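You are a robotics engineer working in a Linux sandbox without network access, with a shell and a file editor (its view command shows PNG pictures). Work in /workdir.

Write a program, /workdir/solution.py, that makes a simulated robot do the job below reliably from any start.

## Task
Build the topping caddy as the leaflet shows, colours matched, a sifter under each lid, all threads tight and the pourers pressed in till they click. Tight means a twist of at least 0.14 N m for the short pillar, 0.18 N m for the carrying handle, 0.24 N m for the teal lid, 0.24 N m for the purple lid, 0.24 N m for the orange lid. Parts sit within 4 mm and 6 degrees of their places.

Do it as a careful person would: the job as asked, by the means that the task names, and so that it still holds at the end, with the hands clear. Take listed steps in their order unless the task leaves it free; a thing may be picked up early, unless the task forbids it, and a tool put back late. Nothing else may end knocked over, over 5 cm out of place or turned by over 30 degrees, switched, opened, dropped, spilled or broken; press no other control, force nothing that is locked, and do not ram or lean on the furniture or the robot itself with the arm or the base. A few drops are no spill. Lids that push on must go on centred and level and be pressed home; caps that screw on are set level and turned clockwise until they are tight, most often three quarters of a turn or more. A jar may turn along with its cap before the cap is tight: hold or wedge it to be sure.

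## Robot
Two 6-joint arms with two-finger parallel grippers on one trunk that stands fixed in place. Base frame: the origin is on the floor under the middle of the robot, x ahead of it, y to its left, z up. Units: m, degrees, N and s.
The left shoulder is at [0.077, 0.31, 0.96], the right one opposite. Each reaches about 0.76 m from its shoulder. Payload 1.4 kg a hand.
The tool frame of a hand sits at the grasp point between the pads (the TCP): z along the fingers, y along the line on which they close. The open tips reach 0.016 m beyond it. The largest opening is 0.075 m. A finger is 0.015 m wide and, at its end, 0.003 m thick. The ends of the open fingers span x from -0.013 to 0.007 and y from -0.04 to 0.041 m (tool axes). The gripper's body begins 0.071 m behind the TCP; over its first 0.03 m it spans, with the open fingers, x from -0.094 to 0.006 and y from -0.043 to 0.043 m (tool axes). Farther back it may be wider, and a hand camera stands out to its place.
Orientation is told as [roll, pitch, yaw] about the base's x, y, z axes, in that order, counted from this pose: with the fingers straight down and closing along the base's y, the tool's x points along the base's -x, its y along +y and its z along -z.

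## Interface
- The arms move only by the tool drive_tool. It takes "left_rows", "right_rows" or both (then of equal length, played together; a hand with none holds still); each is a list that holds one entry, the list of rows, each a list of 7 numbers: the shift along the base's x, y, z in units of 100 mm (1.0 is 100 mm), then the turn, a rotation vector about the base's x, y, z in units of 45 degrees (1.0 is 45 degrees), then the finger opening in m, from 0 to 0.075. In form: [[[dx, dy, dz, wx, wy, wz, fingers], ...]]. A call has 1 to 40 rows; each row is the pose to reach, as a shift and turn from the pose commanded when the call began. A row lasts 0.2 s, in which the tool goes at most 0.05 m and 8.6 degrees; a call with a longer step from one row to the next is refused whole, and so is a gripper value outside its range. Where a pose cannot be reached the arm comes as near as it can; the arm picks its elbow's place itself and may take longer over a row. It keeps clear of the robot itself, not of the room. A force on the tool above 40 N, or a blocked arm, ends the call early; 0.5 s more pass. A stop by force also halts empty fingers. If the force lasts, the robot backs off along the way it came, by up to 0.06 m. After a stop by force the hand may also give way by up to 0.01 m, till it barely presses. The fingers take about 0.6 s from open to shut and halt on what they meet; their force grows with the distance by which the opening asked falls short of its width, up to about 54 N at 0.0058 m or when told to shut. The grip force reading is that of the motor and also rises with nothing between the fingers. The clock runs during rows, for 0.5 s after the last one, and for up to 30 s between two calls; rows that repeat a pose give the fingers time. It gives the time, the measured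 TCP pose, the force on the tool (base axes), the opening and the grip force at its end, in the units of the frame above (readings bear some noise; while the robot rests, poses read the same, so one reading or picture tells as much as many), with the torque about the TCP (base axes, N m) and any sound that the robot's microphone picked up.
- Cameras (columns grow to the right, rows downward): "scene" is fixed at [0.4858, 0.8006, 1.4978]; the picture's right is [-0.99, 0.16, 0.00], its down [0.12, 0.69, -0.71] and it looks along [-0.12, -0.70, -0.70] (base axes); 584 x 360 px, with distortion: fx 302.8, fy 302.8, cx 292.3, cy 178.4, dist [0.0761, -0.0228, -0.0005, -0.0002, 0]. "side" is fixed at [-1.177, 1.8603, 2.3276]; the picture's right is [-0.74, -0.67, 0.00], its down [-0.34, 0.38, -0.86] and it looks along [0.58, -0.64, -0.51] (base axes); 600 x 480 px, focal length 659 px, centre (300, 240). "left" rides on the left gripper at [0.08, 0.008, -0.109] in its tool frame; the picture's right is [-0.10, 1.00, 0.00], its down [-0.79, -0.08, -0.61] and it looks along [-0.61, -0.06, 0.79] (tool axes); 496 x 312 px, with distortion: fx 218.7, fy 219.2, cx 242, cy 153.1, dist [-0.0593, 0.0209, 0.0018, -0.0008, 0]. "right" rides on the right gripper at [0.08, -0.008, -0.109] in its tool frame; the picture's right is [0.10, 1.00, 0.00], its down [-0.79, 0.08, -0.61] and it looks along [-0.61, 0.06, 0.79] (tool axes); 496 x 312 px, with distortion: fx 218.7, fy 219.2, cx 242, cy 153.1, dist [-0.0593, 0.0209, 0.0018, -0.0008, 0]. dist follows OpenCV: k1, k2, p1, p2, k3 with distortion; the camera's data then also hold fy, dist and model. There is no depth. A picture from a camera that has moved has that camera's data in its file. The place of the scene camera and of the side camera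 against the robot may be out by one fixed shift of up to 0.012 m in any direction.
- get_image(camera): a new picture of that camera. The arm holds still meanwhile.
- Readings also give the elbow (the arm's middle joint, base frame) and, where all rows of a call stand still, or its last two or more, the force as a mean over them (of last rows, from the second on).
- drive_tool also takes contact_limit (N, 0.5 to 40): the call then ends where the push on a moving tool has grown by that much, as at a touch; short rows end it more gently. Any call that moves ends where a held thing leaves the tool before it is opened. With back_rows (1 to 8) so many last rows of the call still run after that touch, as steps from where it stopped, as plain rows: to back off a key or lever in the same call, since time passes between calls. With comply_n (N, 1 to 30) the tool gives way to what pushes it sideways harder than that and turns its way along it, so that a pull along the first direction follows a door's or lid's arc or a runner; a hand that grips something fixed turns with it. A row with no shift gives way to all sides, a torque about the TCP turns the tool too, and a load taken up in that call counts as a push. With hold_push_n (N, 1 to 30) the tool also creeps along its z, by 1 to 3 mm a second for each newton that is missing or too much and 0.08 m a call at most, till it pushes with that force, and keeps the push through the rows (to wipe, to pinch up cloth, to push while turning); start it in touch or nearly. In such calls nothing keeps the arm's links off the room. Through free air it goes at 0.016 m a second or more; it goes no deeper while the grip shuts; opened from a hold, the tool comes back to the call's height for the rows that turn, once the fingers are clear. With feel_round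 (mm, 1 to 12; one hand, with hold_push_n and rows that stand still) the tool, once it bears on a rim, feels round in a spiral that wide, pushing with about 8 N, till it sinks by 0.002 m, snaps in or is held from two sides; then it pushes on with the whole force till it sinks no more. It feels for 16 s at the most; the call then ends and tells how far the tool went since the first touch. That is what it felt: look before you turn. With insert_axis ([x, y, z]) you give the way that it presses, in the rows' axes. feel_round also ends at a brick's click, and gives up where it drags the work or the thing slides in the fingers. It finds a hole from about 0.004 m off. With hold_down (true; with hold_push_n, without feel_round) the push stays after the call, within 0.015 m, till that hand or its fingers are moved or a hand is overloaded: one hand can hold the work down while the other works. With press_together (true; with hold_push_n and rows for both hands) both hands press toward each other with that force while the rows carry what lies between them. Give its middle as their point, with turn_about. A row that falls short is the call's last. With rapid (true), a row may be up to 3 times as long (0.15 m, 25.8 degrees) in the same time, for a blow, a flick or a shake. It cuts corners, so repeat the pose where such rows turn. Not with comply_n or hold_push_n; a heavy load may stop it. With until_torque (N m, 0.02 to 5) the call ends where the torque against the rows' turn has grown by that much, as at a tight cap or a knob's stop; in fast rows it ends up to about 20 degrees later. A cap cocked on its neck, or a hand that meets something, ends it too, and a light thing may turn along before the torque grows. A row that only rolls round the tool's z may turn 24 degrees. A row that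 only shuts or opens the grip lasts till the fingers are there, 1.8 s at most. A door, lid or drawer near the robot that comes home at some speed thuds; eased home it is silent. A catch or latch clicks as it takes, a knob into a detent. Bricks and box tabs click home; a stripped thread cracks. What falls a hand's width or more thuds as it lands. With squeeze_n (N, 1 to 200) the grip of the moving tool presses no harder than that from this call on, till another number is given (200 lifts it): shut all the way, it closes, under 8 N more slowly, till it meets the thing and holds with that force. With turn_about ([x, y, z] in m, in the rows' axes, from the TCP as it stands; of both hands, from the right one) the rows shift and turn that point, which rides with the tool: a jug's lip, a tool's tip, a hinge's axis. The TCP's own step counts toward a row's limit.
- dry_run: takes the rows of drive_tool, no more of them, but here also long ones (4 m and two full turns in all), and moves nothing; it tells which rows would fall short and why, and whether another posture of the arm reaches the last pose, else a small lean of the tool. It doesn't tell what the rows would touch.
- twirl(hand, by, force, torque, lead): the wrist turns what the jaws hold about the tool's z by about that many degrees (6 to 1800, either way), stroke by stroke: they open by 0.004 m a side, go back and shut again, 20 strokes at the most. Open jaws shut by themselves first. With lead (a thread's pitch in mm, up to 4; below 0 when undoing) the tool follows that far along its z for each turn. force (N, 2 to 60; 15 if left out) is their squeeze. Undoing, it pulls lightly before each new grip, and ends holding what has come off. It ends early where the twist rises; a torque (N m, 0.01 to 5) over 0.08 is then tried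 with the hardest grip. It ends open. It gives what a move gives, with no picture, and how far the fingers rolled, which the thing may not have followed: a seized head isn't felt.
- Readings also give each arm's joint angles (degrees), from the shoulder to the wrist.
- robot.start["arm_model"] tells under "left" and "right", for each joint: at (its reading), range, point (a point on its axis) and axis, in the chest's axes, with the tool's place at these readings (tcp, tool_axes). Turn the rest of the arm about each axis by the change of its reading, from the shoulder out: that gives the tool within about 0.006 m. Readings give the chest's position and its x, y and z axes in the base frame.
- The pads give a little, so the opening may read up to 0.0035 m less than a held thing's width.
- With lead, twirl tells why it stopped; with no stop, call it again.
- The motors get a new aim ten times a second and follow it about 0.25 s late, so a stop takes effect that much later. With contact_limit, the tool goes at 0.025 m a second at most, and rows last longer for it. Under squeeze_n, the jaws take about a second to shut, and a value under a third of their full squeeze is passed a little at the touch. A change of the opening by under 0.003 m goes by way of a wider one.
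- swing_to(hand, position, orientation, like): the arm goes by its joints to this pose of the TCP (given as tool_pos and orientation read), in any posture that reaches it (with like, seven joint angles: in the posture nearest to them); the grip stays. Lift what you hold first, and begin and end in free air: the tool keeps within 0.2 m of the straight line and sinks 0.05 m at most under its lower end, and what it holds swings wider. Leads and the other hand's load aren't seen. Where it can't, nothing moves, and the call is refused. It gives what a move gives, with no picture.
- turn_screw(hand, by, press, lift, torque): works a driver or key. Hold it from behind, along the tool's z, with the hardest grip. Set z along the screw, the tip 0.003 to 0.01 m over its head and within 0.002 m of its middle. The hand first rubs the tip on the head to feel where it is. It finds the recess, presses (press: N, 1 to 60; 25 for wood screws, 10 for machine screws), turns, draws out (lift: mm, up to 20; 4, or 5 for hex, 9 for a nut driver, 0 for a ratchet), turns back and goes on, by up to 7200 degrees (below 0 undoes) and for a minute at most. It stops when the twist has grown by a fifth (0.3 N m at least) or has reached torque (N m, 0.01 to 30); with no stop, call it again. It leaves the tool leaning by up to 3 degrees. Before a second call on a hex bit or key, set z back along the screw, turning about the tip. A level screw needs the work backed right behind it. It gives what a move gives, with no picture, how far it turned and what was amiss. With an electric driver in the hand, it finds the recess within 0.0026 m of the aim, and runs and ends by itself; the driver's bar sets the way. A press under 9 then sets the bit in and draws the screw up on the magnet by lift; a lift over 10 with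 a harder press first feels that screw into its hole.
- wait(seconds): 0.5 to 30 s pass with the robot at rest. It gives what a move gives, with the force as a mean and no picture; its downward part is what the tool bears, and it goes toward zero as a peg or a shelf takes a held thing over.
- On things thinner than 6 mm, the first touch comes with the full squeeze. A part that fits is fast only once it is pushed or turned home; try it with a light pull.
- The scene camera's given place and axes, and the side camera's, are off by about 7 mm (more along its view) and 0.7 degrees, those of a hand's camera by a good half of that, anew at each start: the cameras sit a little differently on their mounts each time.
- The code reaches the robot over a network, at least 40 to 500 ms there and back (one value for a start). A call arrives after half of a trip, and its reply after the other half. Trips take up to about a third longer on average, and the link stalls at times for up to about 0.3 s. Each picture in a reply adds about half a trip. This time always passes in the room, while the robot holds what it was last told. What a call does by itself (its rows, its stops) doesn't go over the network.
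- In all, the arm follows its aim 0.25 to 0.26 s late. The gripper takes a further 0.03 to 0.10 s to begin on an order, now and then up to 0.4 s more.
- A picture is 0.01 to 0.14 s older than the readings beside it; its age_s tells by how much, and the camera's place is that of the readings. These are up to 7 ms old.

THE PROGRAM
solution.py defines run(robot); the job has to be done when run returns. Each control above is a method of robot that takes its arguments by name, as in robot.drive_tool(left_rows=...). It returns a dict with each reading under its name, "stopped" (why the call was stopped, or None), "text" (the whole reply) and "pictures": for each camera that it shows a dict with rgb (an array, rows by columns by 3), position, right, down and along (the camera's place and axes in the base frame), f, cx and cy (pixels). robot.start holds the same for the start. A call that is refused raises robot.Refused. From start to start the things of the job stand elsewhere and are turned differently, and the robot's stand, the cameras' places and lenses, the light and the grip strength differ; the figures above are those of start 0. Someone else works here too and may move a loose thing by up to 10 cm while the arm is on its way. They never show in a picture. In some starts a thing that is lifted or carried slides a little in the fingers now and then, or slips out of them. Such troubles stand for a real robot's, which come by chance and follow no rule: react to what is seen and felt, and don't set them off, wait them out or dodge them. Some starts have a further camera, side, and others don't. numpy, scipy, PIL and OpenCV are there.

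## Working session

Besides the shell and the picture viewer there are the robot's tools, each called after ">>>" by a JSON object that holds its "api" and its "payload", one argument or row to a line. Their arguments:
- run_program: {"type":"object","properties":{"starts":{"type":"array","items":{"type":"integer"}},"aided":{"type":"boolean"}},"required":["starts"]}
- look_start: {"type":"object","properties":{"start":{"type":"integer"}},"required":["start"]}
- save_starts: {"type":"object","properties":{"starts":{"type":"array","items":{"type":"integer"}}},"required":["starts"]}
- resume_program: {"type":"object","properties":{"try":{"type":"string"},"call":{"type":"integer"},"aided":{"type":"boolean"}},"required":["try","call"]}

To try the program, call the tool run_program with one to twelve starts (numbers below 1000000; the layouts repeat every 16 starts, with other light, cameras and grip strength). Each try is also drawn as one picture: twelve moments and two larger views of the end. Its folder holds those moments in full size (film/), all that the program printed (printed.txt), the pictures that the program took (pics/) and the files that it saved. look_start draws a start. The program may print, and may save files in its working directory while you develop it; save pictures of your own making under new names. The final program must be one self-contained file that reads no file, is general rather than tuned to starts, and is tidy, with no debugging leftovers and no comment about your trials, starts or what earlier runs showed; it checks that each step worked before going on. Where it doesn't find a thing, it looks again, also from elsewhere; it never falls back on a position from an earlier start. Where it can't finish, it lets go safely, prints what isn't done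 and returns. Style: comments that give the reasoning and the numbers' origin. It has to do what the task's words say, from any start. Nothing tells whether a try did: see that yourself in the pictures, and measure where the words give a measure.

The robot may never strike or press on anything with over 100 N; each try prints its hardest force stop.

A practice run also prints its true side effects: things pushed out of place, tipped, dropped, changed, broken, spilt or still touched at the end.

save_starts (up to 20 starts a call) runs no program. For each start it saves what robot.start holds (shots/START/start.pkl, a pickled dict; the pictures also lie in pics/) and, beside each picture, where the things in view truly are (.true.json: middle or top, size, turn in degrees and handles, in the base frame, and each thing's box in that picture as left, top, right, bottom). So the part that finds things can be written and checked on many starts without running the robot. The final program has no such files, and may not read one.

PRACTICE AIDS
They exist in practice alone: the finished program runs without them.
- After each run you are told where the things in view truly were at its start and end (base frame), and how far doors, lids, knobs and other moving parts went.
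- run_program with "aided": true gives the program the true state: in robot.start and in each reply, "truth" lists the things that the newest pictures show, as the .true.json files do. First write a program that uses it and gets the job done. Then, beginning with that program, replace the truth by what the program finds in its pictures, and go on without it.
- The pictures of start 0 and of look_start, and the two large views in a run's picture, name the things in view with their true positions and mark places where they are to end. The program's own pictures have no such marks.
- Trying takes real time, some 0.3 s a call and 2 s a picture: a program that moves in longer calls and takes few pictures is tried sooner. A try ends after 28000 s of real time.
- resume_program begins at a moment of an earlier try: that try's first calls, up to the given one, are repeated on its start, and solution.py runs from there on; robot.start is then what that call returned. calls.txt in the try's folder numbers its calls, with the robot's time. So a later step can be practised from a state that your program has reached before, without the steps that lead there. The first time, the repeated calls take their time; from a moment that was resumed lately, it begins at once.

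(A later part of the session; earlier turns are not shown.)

```bash
cd /workdir; wc -l src/*.py; cat src/a_math.py src/b_shapes.py
```

```text
   125 src/a_math.py
   304 src/b_shapes.py
   108 src/c_belief.py
   199 src/d_arm.py
   259 src/e_view.py
   184 src/f_bench.py
   253 src/g_motion.py
   418 src/h_skills.py
   337 src/i_job.py
  2187 total
"""Builds the topping caddy with two soft arms and their hand cameras."""
from collections import Counter, namedtuple
from contextlib import suppress
from itertools import product

import cv2
import numpy as np
from scipy.sparse import csr_matrix
from scipy.sparse.csgraph import dijkstra
from scipy.spatial import ConvexHull, KDTree

MM = 0.001
DEG = np.pi / 180
TABLE = 0.74                                # height of the bench top
X, Y, Z = np.eye(3)
FINGERS_DOWN = np.diag([-1.0, 1.0, -1.0])   # tool axes at orientation [0, 0, 0]


# ------------------------------------------------------------------ geometry

def length(v):
    return float(np.linalg.norm(v))


def unit(v):
    return v / (np.linalg.norm(v, axis=-1, keepdims=True) + 1e-12)


def skew(v):
    return np.array([[0, -v[2], v[1]], [v[2], 0, -v[0]], [-v[1], v[0], 0]])


def rot(v):
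    """Rotation matrix of a rotation vector."""
    return cv2.Rodrigues(np.array(v, float))[0]


def rotvec(R):
    v = np.array([R[2, 1] - R[1, 2], R[0, 2] - R[2, 0], R[1, 0] - R[0, 1]]) / 2
    sine, cosine = length(v), (np.trace(R) - 1) / 2
    if sine < 1e-6:
        return v if cosine > 0 else cv2.Rodrigues(np.array(R))[0].ravel()
    return v * np.arctan2(sine, cosine) / sine


def squared_up(axes):
    """The rotation matrix nearest to three rounded axes."""
    u, _, vt = np.linalg.svd(np.array(axes, float).T)
    return u @ vt


def pose(p=(0, 0, 0), R=np.eye(3)):
    T = np.eye(4)
    T[:3, :3], T[:3, 3] = R, p
    return T


def inverse(T):
    return pose(-T[:3, :3].T @ T[:3, 3], T[:3, :3].T)


def apply(T, points):
    return points @ T[:3, :3].T + T[:3, 3]


def nudged(T, d):
    """T shifted by d[:3] and turned about its own origin by d[3:], in its parent's axes."""
    return pose(T[:3, 3] + d[:3], rot(d[3:6]) @ T[:3, :3])


def shifted(T, v):
    return pose(T[:3, 3] + v, T[:3, :3])


def turned(T, point, w):
    """T turned by the rotation vector w about a point."""
    R = rot(w)
    return pose(point + R @ (T[:3, 3] - point), R @ T[:3, :3])


def difference(A, B):
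    """The nudge that takes B to A."""
    return np.concatenate([A[:3, 3] - B[:3, 3], rotvec(A[:3, :3] @ B[:3, :3].T)])


def lever(arm):
    """Carries a nudge over to a point that lies `arm` away on the same body."""
    M = np.eye(6)
    M[:3, 3:] = -skew(arm)
    return M


def both(R):
    return np.kron(np.eye(2), R)


def yaw_of(T):
    return np.arctan2(T[1, 0], T[0, 0])


def tilt_of(T):
    return np.arccos(np.clip(T[2, 2], -1, 1))


def wrap(angle, period=2 * np.pi):
    return (angle + period / 2) % period - period / 2


def upright(p, yaw=0.0):
    return pose(p, rot(Z * yaw))


def hand_pose(p, heading, lean):
    """Tool pose with a level closing line, the fingers leaning from straight down toward `heading`."""
    return pose(p, rot(Z * heading) @ rot(-Y * lean) @ FINGERS_DOWN)


def heading_of(T):
    return np.arctan2(-T[0, 1], T[1, 1])


def spread(across, along, tilt, spin):
    """Standard deviations of a pose, from mm and degrees, with z as its axis."""
    return np.array([across * MM, across * MM, along * MM, tilt * DEG, tilt * DEG, spin * DEG])


# -------------------------------------------------------------------- shapes
# A solid answers two questions in its own frame: how far points are from it, and whether it
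# lies between an eye and those points. It also lists the edges that an eye sees of it, each
# as (points, tangents, outward directions, material on the inner side).

EDGE_STEP = 2.0 * MM    # about 3 pixels at grasping distance, so that samples are independent


def circle(centre, radius):
    a = np.linspace(0, 2 * np.pi, max(8, int(2 * np.pi * radius / EDGE_STEP)), endpoint=False)
    out = np.stack([np.cos(a), np.sin(a), 0 * a], 1)
    return centre + radius * out, np.stack([-out[:, 1], out[:, 0], 0 * a], 1), out


def line(a, b, outward, step=EDGE_STEP):
    n = max(1, round(length(b - a) / step))
    t = (np.arange(n)[:, None] + 0.5) / n
    return a + t * (b - a), np.tile(unit(b - a), (n, 1)), np.tile(outward, (n, 1))


class Lathe:
    """A solid of revolution: (radius, height, material up to the next point) in mm, bottom to top."""

    def __init__(self, *profile):
        self.rz = np.array([p[:2] for p in profile], float) * MM
        self.material = [p[2] if len(p) > 2 else None for p in profile]
        step = unit(np.diff(self.rz, axis=0))
        self.normal = np.stack([step[:, 1], -step[:, 0]], 1)
        rising = step[:, 1] > 0.01
        self.r0, self.z0 = self.rz[:-1][rising].T
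        self.r1, self.z1 = self.rz[1:][rising].T

    def distance(self, P):
        r, z = np.hypot(P[:, :1], P[:, 1:2]), P[:, 2:]
        slope = (self.r1 - self.r0) / (self.z1 - self.z0)
        side = (r - self.r0 - slope * (np.clip(z, self.z0, self.z1) - self.z0)) / np.hypot(1, slope)
        end = np.maximum(self.z0 - z, z - self.z1)
        return np.where((side > 0) & (end > 0), np.hypot(side, end), np.maximum(side, end)).min(1)

    def hides(self, eye, P, grow):
        d = P - eye
        dz = np.where(np.abs(d[:, 2:]) < 1e-6, 1e-6, d[:, 2:])
        ta, tb = (self.z0 - grow - eye[2]) / dz, (self.z1 + grow - eye[2]) / dz
        lo, hi = np.maximum(np.minimum(ta, tb), 0), np.minimum(np.maximum(ta, tb), 1)
        slope = (self.r1 - self.r0) / (self.z1 - self.z0)
        r, dr = self.r0 + grow + slope * (eye[2] - self.z0), slope * dz
        # Along a ray, (distance from the axis)^2 - (the cone's radius)^2 is a parabola.
        a = (d[:, :2] ** 2).sum(1, keepdims=True) - dr ** 2
        b = d[:, :2] @ eye[:2, None] - r * dr
        c = eye[:2] @ eye[:2] - r ** 2
        least = np.min([a * t * t + 2 * b * t + c for t in (lo, hi, np.clip(-b / (a + 1e-12), lo, hi))], 0)
        return ((lo < hi) & (least < 0) & (self.z1 - self.z0 > -2 * grow)).any(1)

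    def edges(self, eye):
        far, bearing = np.hypot(eye[0], eye[1]), np.arctan2(eye[1], eye[0])
        for i, (nr, nz) in enumerate(self.normal):
            (r, z), (r1, z1), material = self.rz[i], self.rz[i + 1], self.material[i]
            grazing = (nr * r - nz * (eye[2] - z)) / (nr * far + 1e-12)
            if material and nr > 0 and abs(grazing) < 1:
                for a in bearing + np.arccos(grazing) * np.array([-1, 1]):
                    out = np.array([np.cos(a), np.sin(a), 0])
                    yield *line(r * out + z * Z, r1 * out + z1 * Z, nr * out + nz * Z), material
            mr, mz = self.normal[i - 1]
            if i and material and self.material[i - 1] and mr * nz - mz * nr > 0:
                P, T, out = circle(z * Z, r)
                below, above = mr * out + mz * Z, nr * out + nz * Z
                keep = (((eye - P) * below).sum(1) > 0) != (((eye - P) * above).sum(1) > 0)
                yield P[keep], T[keep], (below + above)[keep], material


class Prism:
    """An upright convex prism (corners counter-clockwise, mm), perhaps with round holes."""

    def __init__(self, corners, z0, z1, material, holes=(), bore=0.0, floor=None):
        self.corners = np.c_[np.array(corners) * MM, np.zeros(len(corners))]
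        self.next = np.roll(self.corners, -1, 0)
        self.normal = np.cross(unit(self.next - self.corners), Z)
        self.offset = (self.normal * self.corners).sum(1)
        self.z0, self.z1, self.material = z0 * MM, z1 * MM, material
        self.holes, self.bore = np.array(holes).reshape(-1, 2), bore * MM
        self.floor = -1.0 if floor is None else floor * MM

    def outside(self, P):
        """Distance from the prism's outline, seen from above."""
        d = (P @ self.normal.T - self.offset).max(1)
        if self.bore:
            inside = self.bore - np.linalg.norm(P[:, None, :2] - self.holes, axis=2).min(1)
            d = np.maximum(d, np.minimum(inside, P[:, 2] - self.floor))
        return d

    def distance(self, P):
        return np.maximum(self.outside(P), np.maximum(self.z0 - P[:, 2], P[:, 2] - self.z1))

    def hides(self, eye, P, grow):
        hidden = np.zeros(len(P), bool)
        for z in np.linspace(self.z0 - grow, self.z1 + grow, 4):
            t = (z - eye[2]) / (P[:, 2] - eye[2] + 1e-9)
            hidden |= (t > 0) & (t < 1) & (self.outside(eye + t[:, None] * (P - eye)) < grow)
        return hidden

    def edges(self, eye):
        front = self.normal @ eye > self.offset
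        step = EDGE_STEP * (2 if self.bore else 1)
        for i, (a, b, n) in enumerate(zip(self.corners, self.next, self.normal)):
            if front[i] != front[i - 1]:
                yield *line(a + self.z0 * Z, a + self.z1 * Z, n + self.normal[i - 1]), self.material
            for z, up in ((self.z0, -1), (self.z1, 1)):
                # A block with blind pockets stands on the bench; shadow blurs its lower edges.
                if front[i] != (up * (eye[2] - z) > 0) and (up > 0 or self.floor < 0):
                    yield *line(a + z * Z, b + z * Z, n + up * Z, step), self.material
        for hole in self.holes:
            for z, up in ((self.z0, -1), (self.z1, 1)):
                P, T, out = circle(np.r_[hole, z], self.bore)
                if self.floor < 0:
                    keep = (((P - eye) * out).sum(1) > 0) != (up * (eye[2] - z) > 0)
                    yield P[keep], T[keep], (up * Z - out)[keep], self.material
                elif up > 0:        # a pocket's wall is darker than the top, so the whole rim shows
                    yield P, T, -out, 'rim'


class Mark:
    """A flat round patch of colour (mm) that faces up."""

    def __init__(self, centre, radius, material):
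        self.ring, self.material = circle(np.array(centre) * MM, radius * MM), material

    def distance(self, P):
        return np.ones(len(P))

    def hides(self, eye, P, grow):
        return np.zeros(len(P), bool)

    def edges(self, eye):
        up = eye - self.ring[0][0]
        if up[2] > 0.25 * length(up):       # at a flatter angle it melts into its surroundings
            yield *self.ring, self.material


class Dots(Mark):
    """Small dark holes in a flat top (mm). Each is sampled at its middle, across four directions."""

    def __init__(self, centres):
        a = np.tile(np.arange(4) * 45 * DEG, len(centres))[:, None]
        # The long tangents keep these samples from being thinned out.
        self.ring = np.repeat(centres, 4, 0) * MM, 20 * (np.cos(a) * Y - np.sin(a) * X), np.cos(a) * X + np.sin(a) * Y + 9 * Z
        self.material = 'hole'


def skin(solid, low, high, step, seeds=np.zeros((0, 3))):
    """Points on a solid's surface, about `step` apart, for collision checks."""
    fine = step / 4
    grid = np.stack(np.meshgrid(*[np.linspace(a, b, int((b - a) / fine) + 2) for a, b in zip(low, high)]), -1).reshape(-1, 3)
    depth = solid.distance(grid)
    on = (depth < 1e-4) & (depth > -fine)
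    # Of the points in each cell, the one farthest from the middle is kept: it marks an edge if there is one.
    points = grid[on][np.argsort(-np.linalg.norm((grid[on] - (low + high) / 2) / (high - low), axis=1))]
    return np.vstack([seeds, points[np.unique(np.round(points / step), axis=0, return_index=True)[1]]])


class Hull:
    """The convex hull of some points (mm)."""

    def __init__(self, corners, step=12):
        self.corners = np.array(corners, float) * MM
        hull = ConvexHull(self.corners)
        planes = np.unique(hull.equations.round(7), axis=0)
        self.normal, self.offset = planes[:, :3], -planes[:, 3]
        self.centre = self.corners.mean(0)
        self.size = np.linalg.norm(self.corners - self.centre, axis=1).max()
        self.skin = skin(self, self.corners.min(0), self.corners.max(0), step * MM, self.corners)

    def distance(self, P):
        return (P @ self.normal.T - self.offset).max(1)

    def hides(self, eye, P, grow):
        room, rate = self.offset + grow - self.normal @ eye, (P - eye) @ self.normal.T
        t = room / np.where(np.abs(rate) < 1e-9, 1e-9, rate)
        return np.where(rate < 0, t, 0).max(1).clip(0) < np.where(rate >= 0, t, 1).min(1).clip(None, 1)


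def box(xs, ys, zs, step=14):
    return Hull([(x, y, z) for x in xs for y in ys for z in zs], step)


# The share of an outline that has to agree for a part to count as found. Plain outlines agree more easily.
SURE = {'lid': 0.85, 'sifter': 0.88, 'pillar': 0.72}


class Shape:
    """A part's solids. Its main material shows at the height `anchor`. One that is not round may have probes:
    (point, material, whether that material shows there)."""

    def __init__(self, kind, radius, height, material, anchor, solids, symmetry=None, probes=()):
        self.kind, self.material, self.solids, self.probes = kind, material, solids, probes
        self.radius, self.height, self.anchor = radius * MM, height * MM, anchor * MM
        self.sure = SURE.get(kind, 0.7)
        self.symmetry = symmetry and symmetry * DEG     # None: the same all round
        self.centre, self.size = Z * self.height / 2, np.hypot(self.radius, self.height / 2)
        reach = self.radius * (X + Y)
        self.skin = skin(self, -reach, reach + Z * self.height, np.clip(self.radius / 3, 6 * MM, 16 * MM))

    def distance(self, P):
        return np.min([s.distance(P) for s in self.solids], 0)

    def footprint(self, P):
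        """How far points are from the shape as seen from above, holes left out."""
        if self.symmetry and self.radius > 0.05:
            return np.linalg.norm(np.maximum(np.abs(P[:, :2]) - np.abs(self.skin[:, :2]).max(0), 0), axis=1)
        return np.hypot(P[:, 0], P[:, 1]) - self.radius

    def hides(self, eye, P, grow):
        return np.any([s.hides(eye, P, grow) for s in self.solids], 0)

    def edges(self, eye):
        P, T, out, material = join([e for s in self.solids for e in s.edges(eye)])
        keep = ~self.hides(eye, P + 0.5 * MM * unit(out), -0.3 * MM)
        return P[keep], T[keep], out[keep], material[keep]


def join(edges):
    return (*(np.vstack([e[i] for e in edges]) for i in range(3)),
            np.concatenate([np.full(len(e[0]), MATERIALS.index(e[3])) for e in edges]))


# Sizes in mm, measured by fitting these models to close-up pictures of the parts.
OILS, SPICES = ('yellow', 'red', 'green'), ('orange', 'purple', 'teal')
MATERIALS = (*OILS, *SPICES, 'wood', 'rim', 'black', 'steel', 'hole')
# The base's x runs along the two rows and its y from the shakers' row to the cruets' row.
POCKETS = {'green': (-78, 52), 'red': (0, 52), 'yellow': (78, 52),
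           'teal': (-78, -52), 'purple': (0, -52), 'orange': (78, -52)}
BOARD = np.array([(116, 88), (-116, 88), (-116, -88), (116, -88)])
HOLES = np.array(list(POCKETS.values())) * MM
BASE_TOP, POCKET_FLOOR, STUD_TOP = 23, 11, 34

BASE = Shape('base', 146, STUD_TOP, 'wood', BASE_TOP, [
    Prism(BOARD * 0.998, 0, BASE_TOP, 'wood', HOLES, 24.9, POCKET_FLOOR),
    Lathe((3, BASE_TOP), (3, STUD_TOP)),
    *[Mark((*xy, 11.4), 17.9, colour) for colour, xy in POCKETS.items()]], 360,
    [(np.r_[xy, 11.4] * MM, colour, 1) for colour, xy in POCKETS.items()]
    + [(np.array([x, y, BASE_TOP]) * MM, 'wood', 1) for x in (-39, 39) for y in (-60, 60)])
PLATE = Shape('plate', 146, 22, 'black', 4, [
    Prism(BOARD, 0, 4, 'black', HOLES, 25.5),
    Lathe((15, 4), (15, 22))], 180,
    [(np.r_[hole, 0], 'black', 0) for hole in HOLES]
    + [(np.array([x, y, 4]) * MM, 'black', 1) for x, y in ((-39, 60), (39, 60), (-39, -60), (39, -60), (-100, 0), (100, 0))])
PILLAR = Shape('pillar', 13, 57, 'steel', 18, [
    Prism([(12.8 * np.cos(a), 12.8 * np.sin(a)) for a in np.arange(6) * 60 * DEG], 0, 26, 'steel'),
    Lathe((2.9, 26, 'steel'), (2.9, 56, 'steel'), (2, 57, 'steel'), (0, 57))], 60)
HANDLE = Shape('handle', 16, 134, 'wood', 118, [
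    Lathe((0, 0, 'steel'), (12, 0, 'steel'), (12, 14), (10.3, 14, 'wood'), (8.7, 95, 'wood'), (15.7, 108.5, 'wood'), (15.7, 126, 'wood'),
          (7.6, 133.4, 'wood'), (0, 133.4))])
SIFTER_DOTS = np.array([(0, 0, 18)] + [(9.5 * np.cos(a * DEG), 9.5 * np.sin(a * DEG), 18) for a in (0, 60, 120, 180, 300)])
SIFTER = Shape('sifter', 21, 18, 'hole', 18, [
    Lathe((0, 0), (17.5, 0), (17.5, 8, 'steel'), (21, 8, 'steel'), (21, 16.7, 'steel'), (20, 18, 'steel'), (0, 18)),
    Dots(SIFTER_DOTS)], 360, [(dot * MM, 'hole', 1) for dot in SIFTER_DOTS])


def cruet_shape(c):     # the label, from 55 to 80 mm, has no contrast against the bench
    return Shape('cruet', 23.5, 135, c, 110, [
        Lathe((0, 0, c), (21.4, 0, c), (22.4, 1, c), (22.8, 55), (23, 80, c), (23, 93, c), (19.5, 102, c),
              (11.6, 114.5, c), (11.6, 133.5, c), (11, 134.3, c), (0, 134.3))])


def pourer_shape(c):
    return Shape('pourer', 13, 60, c, 17, [
        Lathe((0, 0), (8, 0), (8, 14, c), (12.6, 14, c), (12.6, 27, c), (7, 27), (4.5, 33, 'steel'), (2.7, 59),
              (0, 59))])


def shaker_shape(c):
    return Shape('shaker', 23.5, 88, c, 84, [
        Lathe((0, 0, c), (21.6, 0, c), (22.6, 1, c), (22.8, 42), (23, 66, c), (23, 76, c), (21.7, 77.5, c),
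              (21.6, 86.5, c), (21, 87.4, c), (0, 87.4))])


def lid_shape(c):
    return Shape('lid', 26, 22, c, 12, [Lathe((0, 0, c), (25.7, 0, c), (25.9, 21, c), (25.4, 22, c), (0, 22))])


# The gripper in its tool frame, measured in pictures taken by the other hand. A finger is told
# by its sections (z, x from, x to, y from, y to), with y counted outward from its pad.
FINGER = [(16, -6, 7, 0, 2.5), (-6, -24, 7.5, 0.5, 9), (-33, -46, 8, 2, 19), (-50, -93, 8, 3, 29), (-66, -93, 8, 3, 29)]
FINGER_HULLS = [Hull([(x, y, z) for z, x0, x1, y0, y1 in pair for x in (x0, x1) for y in (y0, y1)], step)
                for *pair, step in zip(FINGER, FINGER[1:], (6, 9, 12, 14))]
PALM_HULLS = [box((-94, 6), (-50, 50), (-86, -58)), box((-94, -14), (-30, 30), (-190, -86))]
CAMERA_HULL = box((66, 104), (-22, 22), (-136, -98))
# A finger's outline as its own camera sees it: up the slanted edge, round the tip, down the back.
FINGER_OUTLINE = np.array([(-41.2, 1.7, -25.5), (-7.8, -0.3, 10.6), (2.85, -0.05, 15.75), (7.5, 1.85, 16.8),
                           (6.9, 7.6, -12.1), (7.2, 14.7, -29.8)]) * MM
FINGER_OUTWARD = np.array([(-1, -1, 0), (0, -1, 1), (1, 0, 1), (1, 1, 0), (1, 1, 0.0)])


def finger_edges(width):
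    corners = FINGER_OUTLINE + Y * width / 2
    return join([(*line(a * mirror, b * mirror, out * mirror), 'black') for mirror in (1, X - Y + Z)
                 for a, b, out in zip(corners, corners[1:], FINGER_OUTWARD)])


def hand_solids(side, width):
    """The gripper as (solid, its pose in the tool frame)."""
    fingers = [pose(Y * s * width / 2, np.diag([1.0, s, 1])) for s in (1, -1)]
    return ([(hull, T) for T in fingers for hull in FINGER_HULLS] + [(hull, pose()) for hull in PALM_HULLS]
            + [(CAMERA_HULL, pose(Y * (0.008 if side == 'left' else -0.008)))])
```

```bash
cd /workdir; cat src/c_belief.py src/d_arm.py
```

```text
# -------------------------------------------------------------------- belief
# One Kalman filter holds the errors of both arms, of the cameras' mounts and of every part's
# pose. A picture only tells where a part is relative to a camera; the filter shares that out.

class Belief:
    def __init__(self):
        self.cov = np.zeros((0, 0))
        self.owners = []

    def add(self, owner, sigma):
        n, m = len(self.cov), len(sigma)
        self.cov = np.pad(self.cov, (0, m))
        self.cov[n:, n:] = np.diag(np.square(sigma))
        self.owners.append(owner)
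        return slice(n, n + m)

    def replace(self, slot, J, sigma):
        """The states in `slot` become J times the old state, plus fresh noise."""
        rows = J @ self.cov
        self.cov[slot, :], self.cov[:, slot] = rows, rows.T
        self.cov[slot, slot] = rows @ J.T + np.diag(np.square(sigma))

    def loosen(self, slot, sigma, axes=np.eye(3)):
        self.cov[slot, slot] += both(axes) @ np.diag(np.square(sigma)) @ both(axes).T

    def correct(self, J, before, found, after):
        """J times the state had covariance `before`; it was `found`, with covariance `after`."""
        gain = np.linalg.solve(before, J @ self.cov).T
        self.cov -= gain @ (before - after) @ gain.T
        self.cov = (self.cov + self.cov.T) / 2
        step = gain @ found
        for owner in self.owners:
            owner.correct(step[owner.slot])

    def observe(self, J, found, sigma):
        """J times the state was measured as `found`, with independent errors `sigma`."""
        before = J @ self.cov @ J.T + 1e-14 * np.eye(len(J))
        gain = before @ np.linalg.inv(before + np.diag(np.square(sigma)))
        self.correct(J, before, gain @ found, before - gain @ before)


class Body:
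    """Something with a pose in the room (`world`) that depends on the filter's state (`jacobian`)."""

    def relative_jacobian(self, other):
        if other is None:
            return self.jacobian()
        return self.jacobian() - lever(self.world()[:3, 3] - other.world()[:3, 3]) @ other.jacobian()


class Frame(Body):
    """An uncertain pose, relative to a parent frame or (parent None) to the room."""

    def __init__(self, belief, parent, local, sigma):
        self.belief, self.parent, self.local = belief, parent, local
        self.slot = belief.add(self, sigma)

    def correct(self, step):
        self.local = nudged(self.local, step)

    def world(self):
        return self.parent.world() @ self.local if self.parent else self.local

    def jacobian(self):
        """How the pose in the room is nudged by each of the filter's states."""
        if self.parent:
            R = self.parent.world()[:3, :3]
            J = lever(R @ self.local[:3, 3]) @ self.parent.jacobian()
        else:
            R, J = np.eye(3), np.zeros((6, len(self.belief.cov)))
        J[:, self.slot] += both(R)
        return J

    def hand_over(self, parent, sigma):
        """From now on it rides with `parent`; the change may have disturbed it by `sigma`."""
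        T = parent.world() if parent else np.eye(4)
        J = both(T[:3, :3].T) @ self.relative_jacobian(parent)
        self.parent, self.local = parent, inverse(T) @ self.world()
        self.belief.replace(self.slot, J, sigma)

    def put(self, parent, local, sigma):
        """Forgets what was known and takes it to be at `local`."""
        self.parent, self.local = parent, local
        self.belief.replace(self.slot, np.zeros((6, len(self.belief.cov))), sigma)


class Part(Frame):
    def __init__(self, belief, name, shape, foot=TABLE):
        super().__init__(belief, None, pose(), np.zeros(6))
        self.name, self.shape = name, shape
        self.foot = foot        # the height at which it is laid out
        self.seat = None        # once it is built in
        self.fast = False       # once it is screwed or pressed home
        self.known = False
        self.sightings = self.misses = 0
        self.tried = []         # the holds that have been used on it in this step

    def middle(self):
        return apply(self.world(), Z * self.shape.height / 2)

    def bottom(self):
        """The lowest of the parts that this one is built on, or itself."""
        return self.parent.bottom() if isinstance(self.parent, Part) else self

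    def carrier(self):
        return self.bottom().parent



# ----------------------------------------------------------------------- arm

# Link sizes from robot.start['arm_model'].
SHOULDER, SHOULDER_OFFSET, UPPER_ARM, FOREARM, WRIST = np.array([0.06, 0.3, 0]), 0.02, 0.264, (0.245, 0.060), 0.074
WRIST_IN_TOOL = np.array([-0.044, 0, -0.1663])
GEAR = np.array([80, 80, 80, 10, 10, 10.0])     # N m/rad, from the lag of each joint under load
STRAIGHT = 34 * DEG     # with the elbow straighter than this, the hand strays from its readings by up to 15 mm
OPEN = 0.075
# How the true arm differs from its readings, as (usual value, spread). Fitted to camera poses that
# were measured against the parts; this model leaves 0.4 mm and 0.06 degrees unexplained.
ZERO_ERRORS = np.zeros(6), np.array([1.2, 1, 1, 3, 2.5, 2.5]) * DEG
BENDING = np.array([0, .05, .01, .3, .6, 0]) * DEG, np.array([0, .03, .03, .2, .4, 0]) * DEG   # per N m of weight
REST = np.zeros(6), np.array([.06, .06, .08, .1, .1, .1]) * DEG     # new with each REST_RANGE of motion
STAND = np.r_[0, 0, 0, 0, -0.75 * DEG, 0], np.r_[13 * MM, 4 * MM, 4 * MM, 0.3 * DEG, 0.45 * DEG, 0]
REST_RANGE = 15 * DEG
SLACK = np.array([.12, .02, 0, .02, .05, .04]) * DEG    # a joint trails its motor by this much
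FRICTION = np.array([.11, .25, .15, .12, .13, .15]) * DEG   # and the motor trails its command by this much
TURNOVER = 0.08 * DEG       # a smaller step back is not worth reversing a joint for


class Arm(Body):
    """Kinematics of one arm, with what is learned about how its readings err."""

    def __init__(self, belief, side, start):
        self.belief, self.side, self.sign = belief, side, 1 if side == 'left' else -1
        model = start['arm_model'][side]
        self.limits = np.array([r for r, axis in zip(model['range'], model['axis']) if length(axis)]) * DEG
        self.shoulder = start['chest position'] + SHOULDER * [1, self.sign, 1]

        self.errors, sigma = np.hstack([ZERO_ERRORS, BENDING, REST, STAND])
        self.slot = belief.add(self, sigma)
        self.joints, self.slack = np.zeros(6), np.zeros(6)
        self.read(start)
        self.command = self.reading         # the pose that rows are counted from
        self.sense = np.zeros(6)            # from -1 to 1, the way that each joint last moved
        self.sag = np.zeros(6)              # how far the joints hang off their command, friction and load aside
        self.load = 0.0                     # the weight (N) that the hand bears
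        self.aim = min(self.width, OPEN)
        self.held, self.pinch = None, 0.0   # the part that it carries, and how wide the fingers stood on it
        self.origin = None                  # the hold in which it took that part up, and the part's pose then
        self.whites = []

        # The camera's reported place is the tool reading plus the mount, plus a fixed shift.
        picture = start['pictures'][side]
        axes = squared_up([picture[k] for k in ('right', 'down', 'along')])
        self.mount = pose([0.080, 0.0078 * self.sign, -0.1094], self.reading[:3, :3].T @ axes)
        self.camera_shift = picture['position'] - (self.reading @ self.mount)[:3, 3]
        self.camera = Frame(belief, self, self.mount, np.zeros(6))
        belief.loosen(self.camera.slot, spread(2.5, 5, 0.3, 0.3), self.mount[:3, :3])

    def stand(self):
        return nudged(pose(self.shoulder), self.errors[18:])

    def chain(self, q):
        """Where the tool and the joints truly are at true joint angles q (..., 6)."""
        T, points, _ = self.ideal_chain(q)
        S = self.stand() @ pose(-self.shoulder)
        return S @ T, apply(S, points)

    def solve(self, T):
        """The true joint angles for true tool poses T (..., 4, 4)."""
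        return self.ideal_solve(pose(self.shoulder) @ inverse(self.stand()) @ np.asarray(T))

    def ideal_chain(self, q):
        """Tool poses at joint angles q as the robot reckons them, with each joint's point and axis."""
        q1, q2, q3, q4, q5, q6 = np.moveaxis(q[..., None], -2, 0)
        bearing, fore, pitch = -self.sign * q1, q2 + q3 - np.pi / 2, q2 + q3 + q4 - np.pi

        def turn(a, b, angle):
            return np.cos(angle) * a + np.sin(angle) * b, np.cos(angle) * b - np.sin(angle) * a

        out, side = turn(X, Y, bearing)
        (up3, out3), (up4, out4) = turn(Z, out, fore), turn(Z, out, pitch)
        side5, up5 = turn(side, up4, self.sign * (q5 - np.pi / 2))
        out6, side6 = turn(out4, side5, self.sign * q6)
        p2 = self.shoulder + SHOULDER_OFFSET * out
        p3 = p2 + UPPER_ARM * turn(Z, out, q2)[0]
        p4 = p3 + FOREARM[0] * out3 + FOREARM[1] * up3
        p5 = p4 - WRIST * up4
        T = np.zeros(q.shape[:-1] + (4, 4))
        T[..., :3, :3] = np.stack([-out6, side6, -up5], -1)
        T[..., :3, 3], T[..., 3, 3] = p5 - T[..., :3, :3] @ WRIST_IN_TOOL, 1
        return (T, np.stack([self.shoulder + 0 * out, p2, p3, p4, p5, p5], -2),
                np.stack([-self.sign * Z + 0 * out, side, side, side, self.sign * out4, self.sign * up5], -2))

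    def forward(self, q):
        T, points, axes = self.ideal_chain(q)
        return T, np.vstack([np.cross(axes, T[:3, 3] - points).T, axes.T])

    def ideal_solve(self, T):
        """The reverse of `ideal_chain`, elbow up. Out of reach, the elbow is straight."""
        wrist = T[..., :3, 3] + T[..., :3, :3] @ WRIST_IN_TOOL - self.shoulder
        bearing = np.arctan2(wrist[..., 1], wrist[..., 0])
        c, s, R = np.cos(bearing)[..., None], np.sin(bearing)[..., None], T[..., :3, :3] @ FINGERS_DOWN
        out, side = c * R[..., 0, :] + s * R[..., 1, :], c * R[..., 1, :] - s * R[..., 0, :]
        pitch = np.arctan2(out[..., 2], R[..., 2, 2])
        r = np.hypot(wrist[..., 0], wrist[..., 1]) + WRIST * np.sin(pitch) - SHOULDER_OFFSET
        z = wrist[..., 2] + WRIST * np.cos(pitch)
        fore = np.hypot(*FOREARM)
        bend = np.arccos(np.clip((r * r + z * z - UPPER_ARM ** 2 - fore ** 2) / (2 * UPPER_ARM * fore), -1, 1))
        q2 = np.arctan2(r, z) - np.arctan2(fore * np.sin(bend), UPPER_ARM + fore * np.cos(bend))
        q3 = bend + np.arctan2(FOREARM[1], FOREARM[0])
        return np.stack([-self.sign * bearing, q2, q3, pitch + np.pi - q2 - q3,
                         np.pi / 2 - self.sign * np.arcsin(np.clip(side[..., 2], -1, 1)),
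                         self.sign * np.arctan2(side[..., 0], side[..., 1])], -1)

    def room(self, q):
        """How far true joint angles q, and their readings, are from a limit or a straight elbow."""
        low = np.maximum(self.limits[:, 0], np.r_[-np.inf, -np.inf, STRAIGHT, -np.inf, 10 * DEG, -np.inf])
        pair = np.stack([q, self.as_read(q)])
        return np.minimum(pair - low, self.limits[:, 1] - pair).min((0, -1))

    def error_terms(self, q):
        """True minus read joint angles are this matrix times the joints' errors."""
        T, points, axes = self.ideal_chain(q)
        # Rough masses (kg) at the elbow, the wrist and the palm; the filter learns the scale.
        palm = T[..., :3, 3] + T[..., :3, :3] @ [-0.044, 0, -0.12]
        weight = sum((np.cross(at[..., None, :] - points, -9.8 * kg * Z) * axes).sum(-1) * (np.arange(6) < carriers)
                     for kg, at, carriers in ((1.2, points[..., 2, :], 2), (1.0, points[..., 3, :], 3), (1.0, palm, 6)))
        one = np.ones_like(q)
        return np.concatenate([one, weight, one], -1)[..., None, :] * np.tile(np.eye(6), 3)

    def as_read(self, q):
        """What the joints read when they truly stand at q."""
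        return q - self.error_terms(q - self.errors[:6]) @ self.errors[:18] - self.slack

    def springs(self, q):
        """How far the joints at postures q give way per unit of force and torque about the TCP."""
        T, points, axes = self.chain(q)[0], *self.ideal_chain(q)[1:]
        return np.concatenate([np.cross(axes, T[..., None, :3, 3] - points), axes], -1) / GEAR[:, None]

    def commands(self, postures, wrench):
        """The poses to command so that the arm passes these true postures while the tool exerts `wrench`."""
        senses = []
        for step in np.diff(postures, axis=0, prepend=self.posture()[None]):
            self.sense = np.clip(self.sense + step / TURNOVER, -1, 1)
            senses.append(self.sense)
        lead = (self.springs(postures) @ (wrench + np.r_[Z * self.load, 0, 0, 0])[..., None])[..., 0]
        return self.ideal_chain(self.as_read(postures) + self.slack + self.sag + (FRICTION + SLACK) * senses + lead)[0]

    def strain(self):
        """How far the joints are held back from their command by something other than friction and load."""
        return (self.ideal_solve(self.command) - self.joints - self.sag - FRICTION * self.sense
                - self.springs(self.posture())[:, 2] * self.load)

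    def correct(self, step):
        self.errors = self.errors + step
        self.state = None

    def now(self):
        if self.state is None:
            terms = self.error_terms(self.joints)
            q = self.joints + terms @ self.errors[:18] + self.slack
            T = self.chain(q)[0]
            self.state = T, np.hstack([self.forward(q)[1] @ terms, lever(T[:3, 3] - self.shoulder)]), q
        return self.state

    def world(self):
        return self.now()[0]

    def posture(self):
        return self.now()[2]

    def jacobian(self):
        J = np.zeros((6, len(self.belief.cov)))
        J[:, self.slot] = self.now()[1]
        return J

    def bearing(self, point):
        return np.arctan2(point[1] - self.shoulder[1], point[0] - self.shoulder[0])

    def read(self, reply):
        roll, pitch, yaw = np.array(reply[self.side + '_orientation']) * DEG
        self.width = reply[self.side + '_grip_width']
        self.note(pose(reply[self.side + '_tool_pos'], rot(Z * yaw) @ rot(Y * pitch) @ rot(X * roll) @ FINGERS_DOWN))

    def note(self, reading):
        """Takes a new tool reading. It is finer than the joint readings, so the joints follow from it."""
        q = self.ideal_solve(reading)
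        self.slack = np.clip(self.slack - (q - self.joints), -SLACK, SLACK)
        keep = np.exp(-np.abs(q - self.joints).max() / REST_RANGE)
        if keep < 0.995:
            rest = slice(self.slot.start + 12, self.slot.start + 18)
            self.errors[12:18] *= keep
            self.belief.replace(rest, keep * np.eye(len(self.belief.cov))[rest], np.sqrt(1 - keep ** 2) * REST[1])
        self.reading, self.joints, self.state = reading, q, None

    def note_way(self, commands):
        """The side from which each joint came to its end decides where its slack lies."""
        way = self.ideal_solve(np.array(commands))
        for q in way - way[-1]:
            self.slack = np.where(np.abs(q) > 1 * DEG, np.sign(q) * SLACK, self.slack)
        self.state = None

    def note_picture(self, picture):
        axes = squared_up([picture[k] for k in ('right', 'down', 'along')])
        self.note(pose(picture['position'] - self.camera_shift, axes) @ inverse(self.mount))
```

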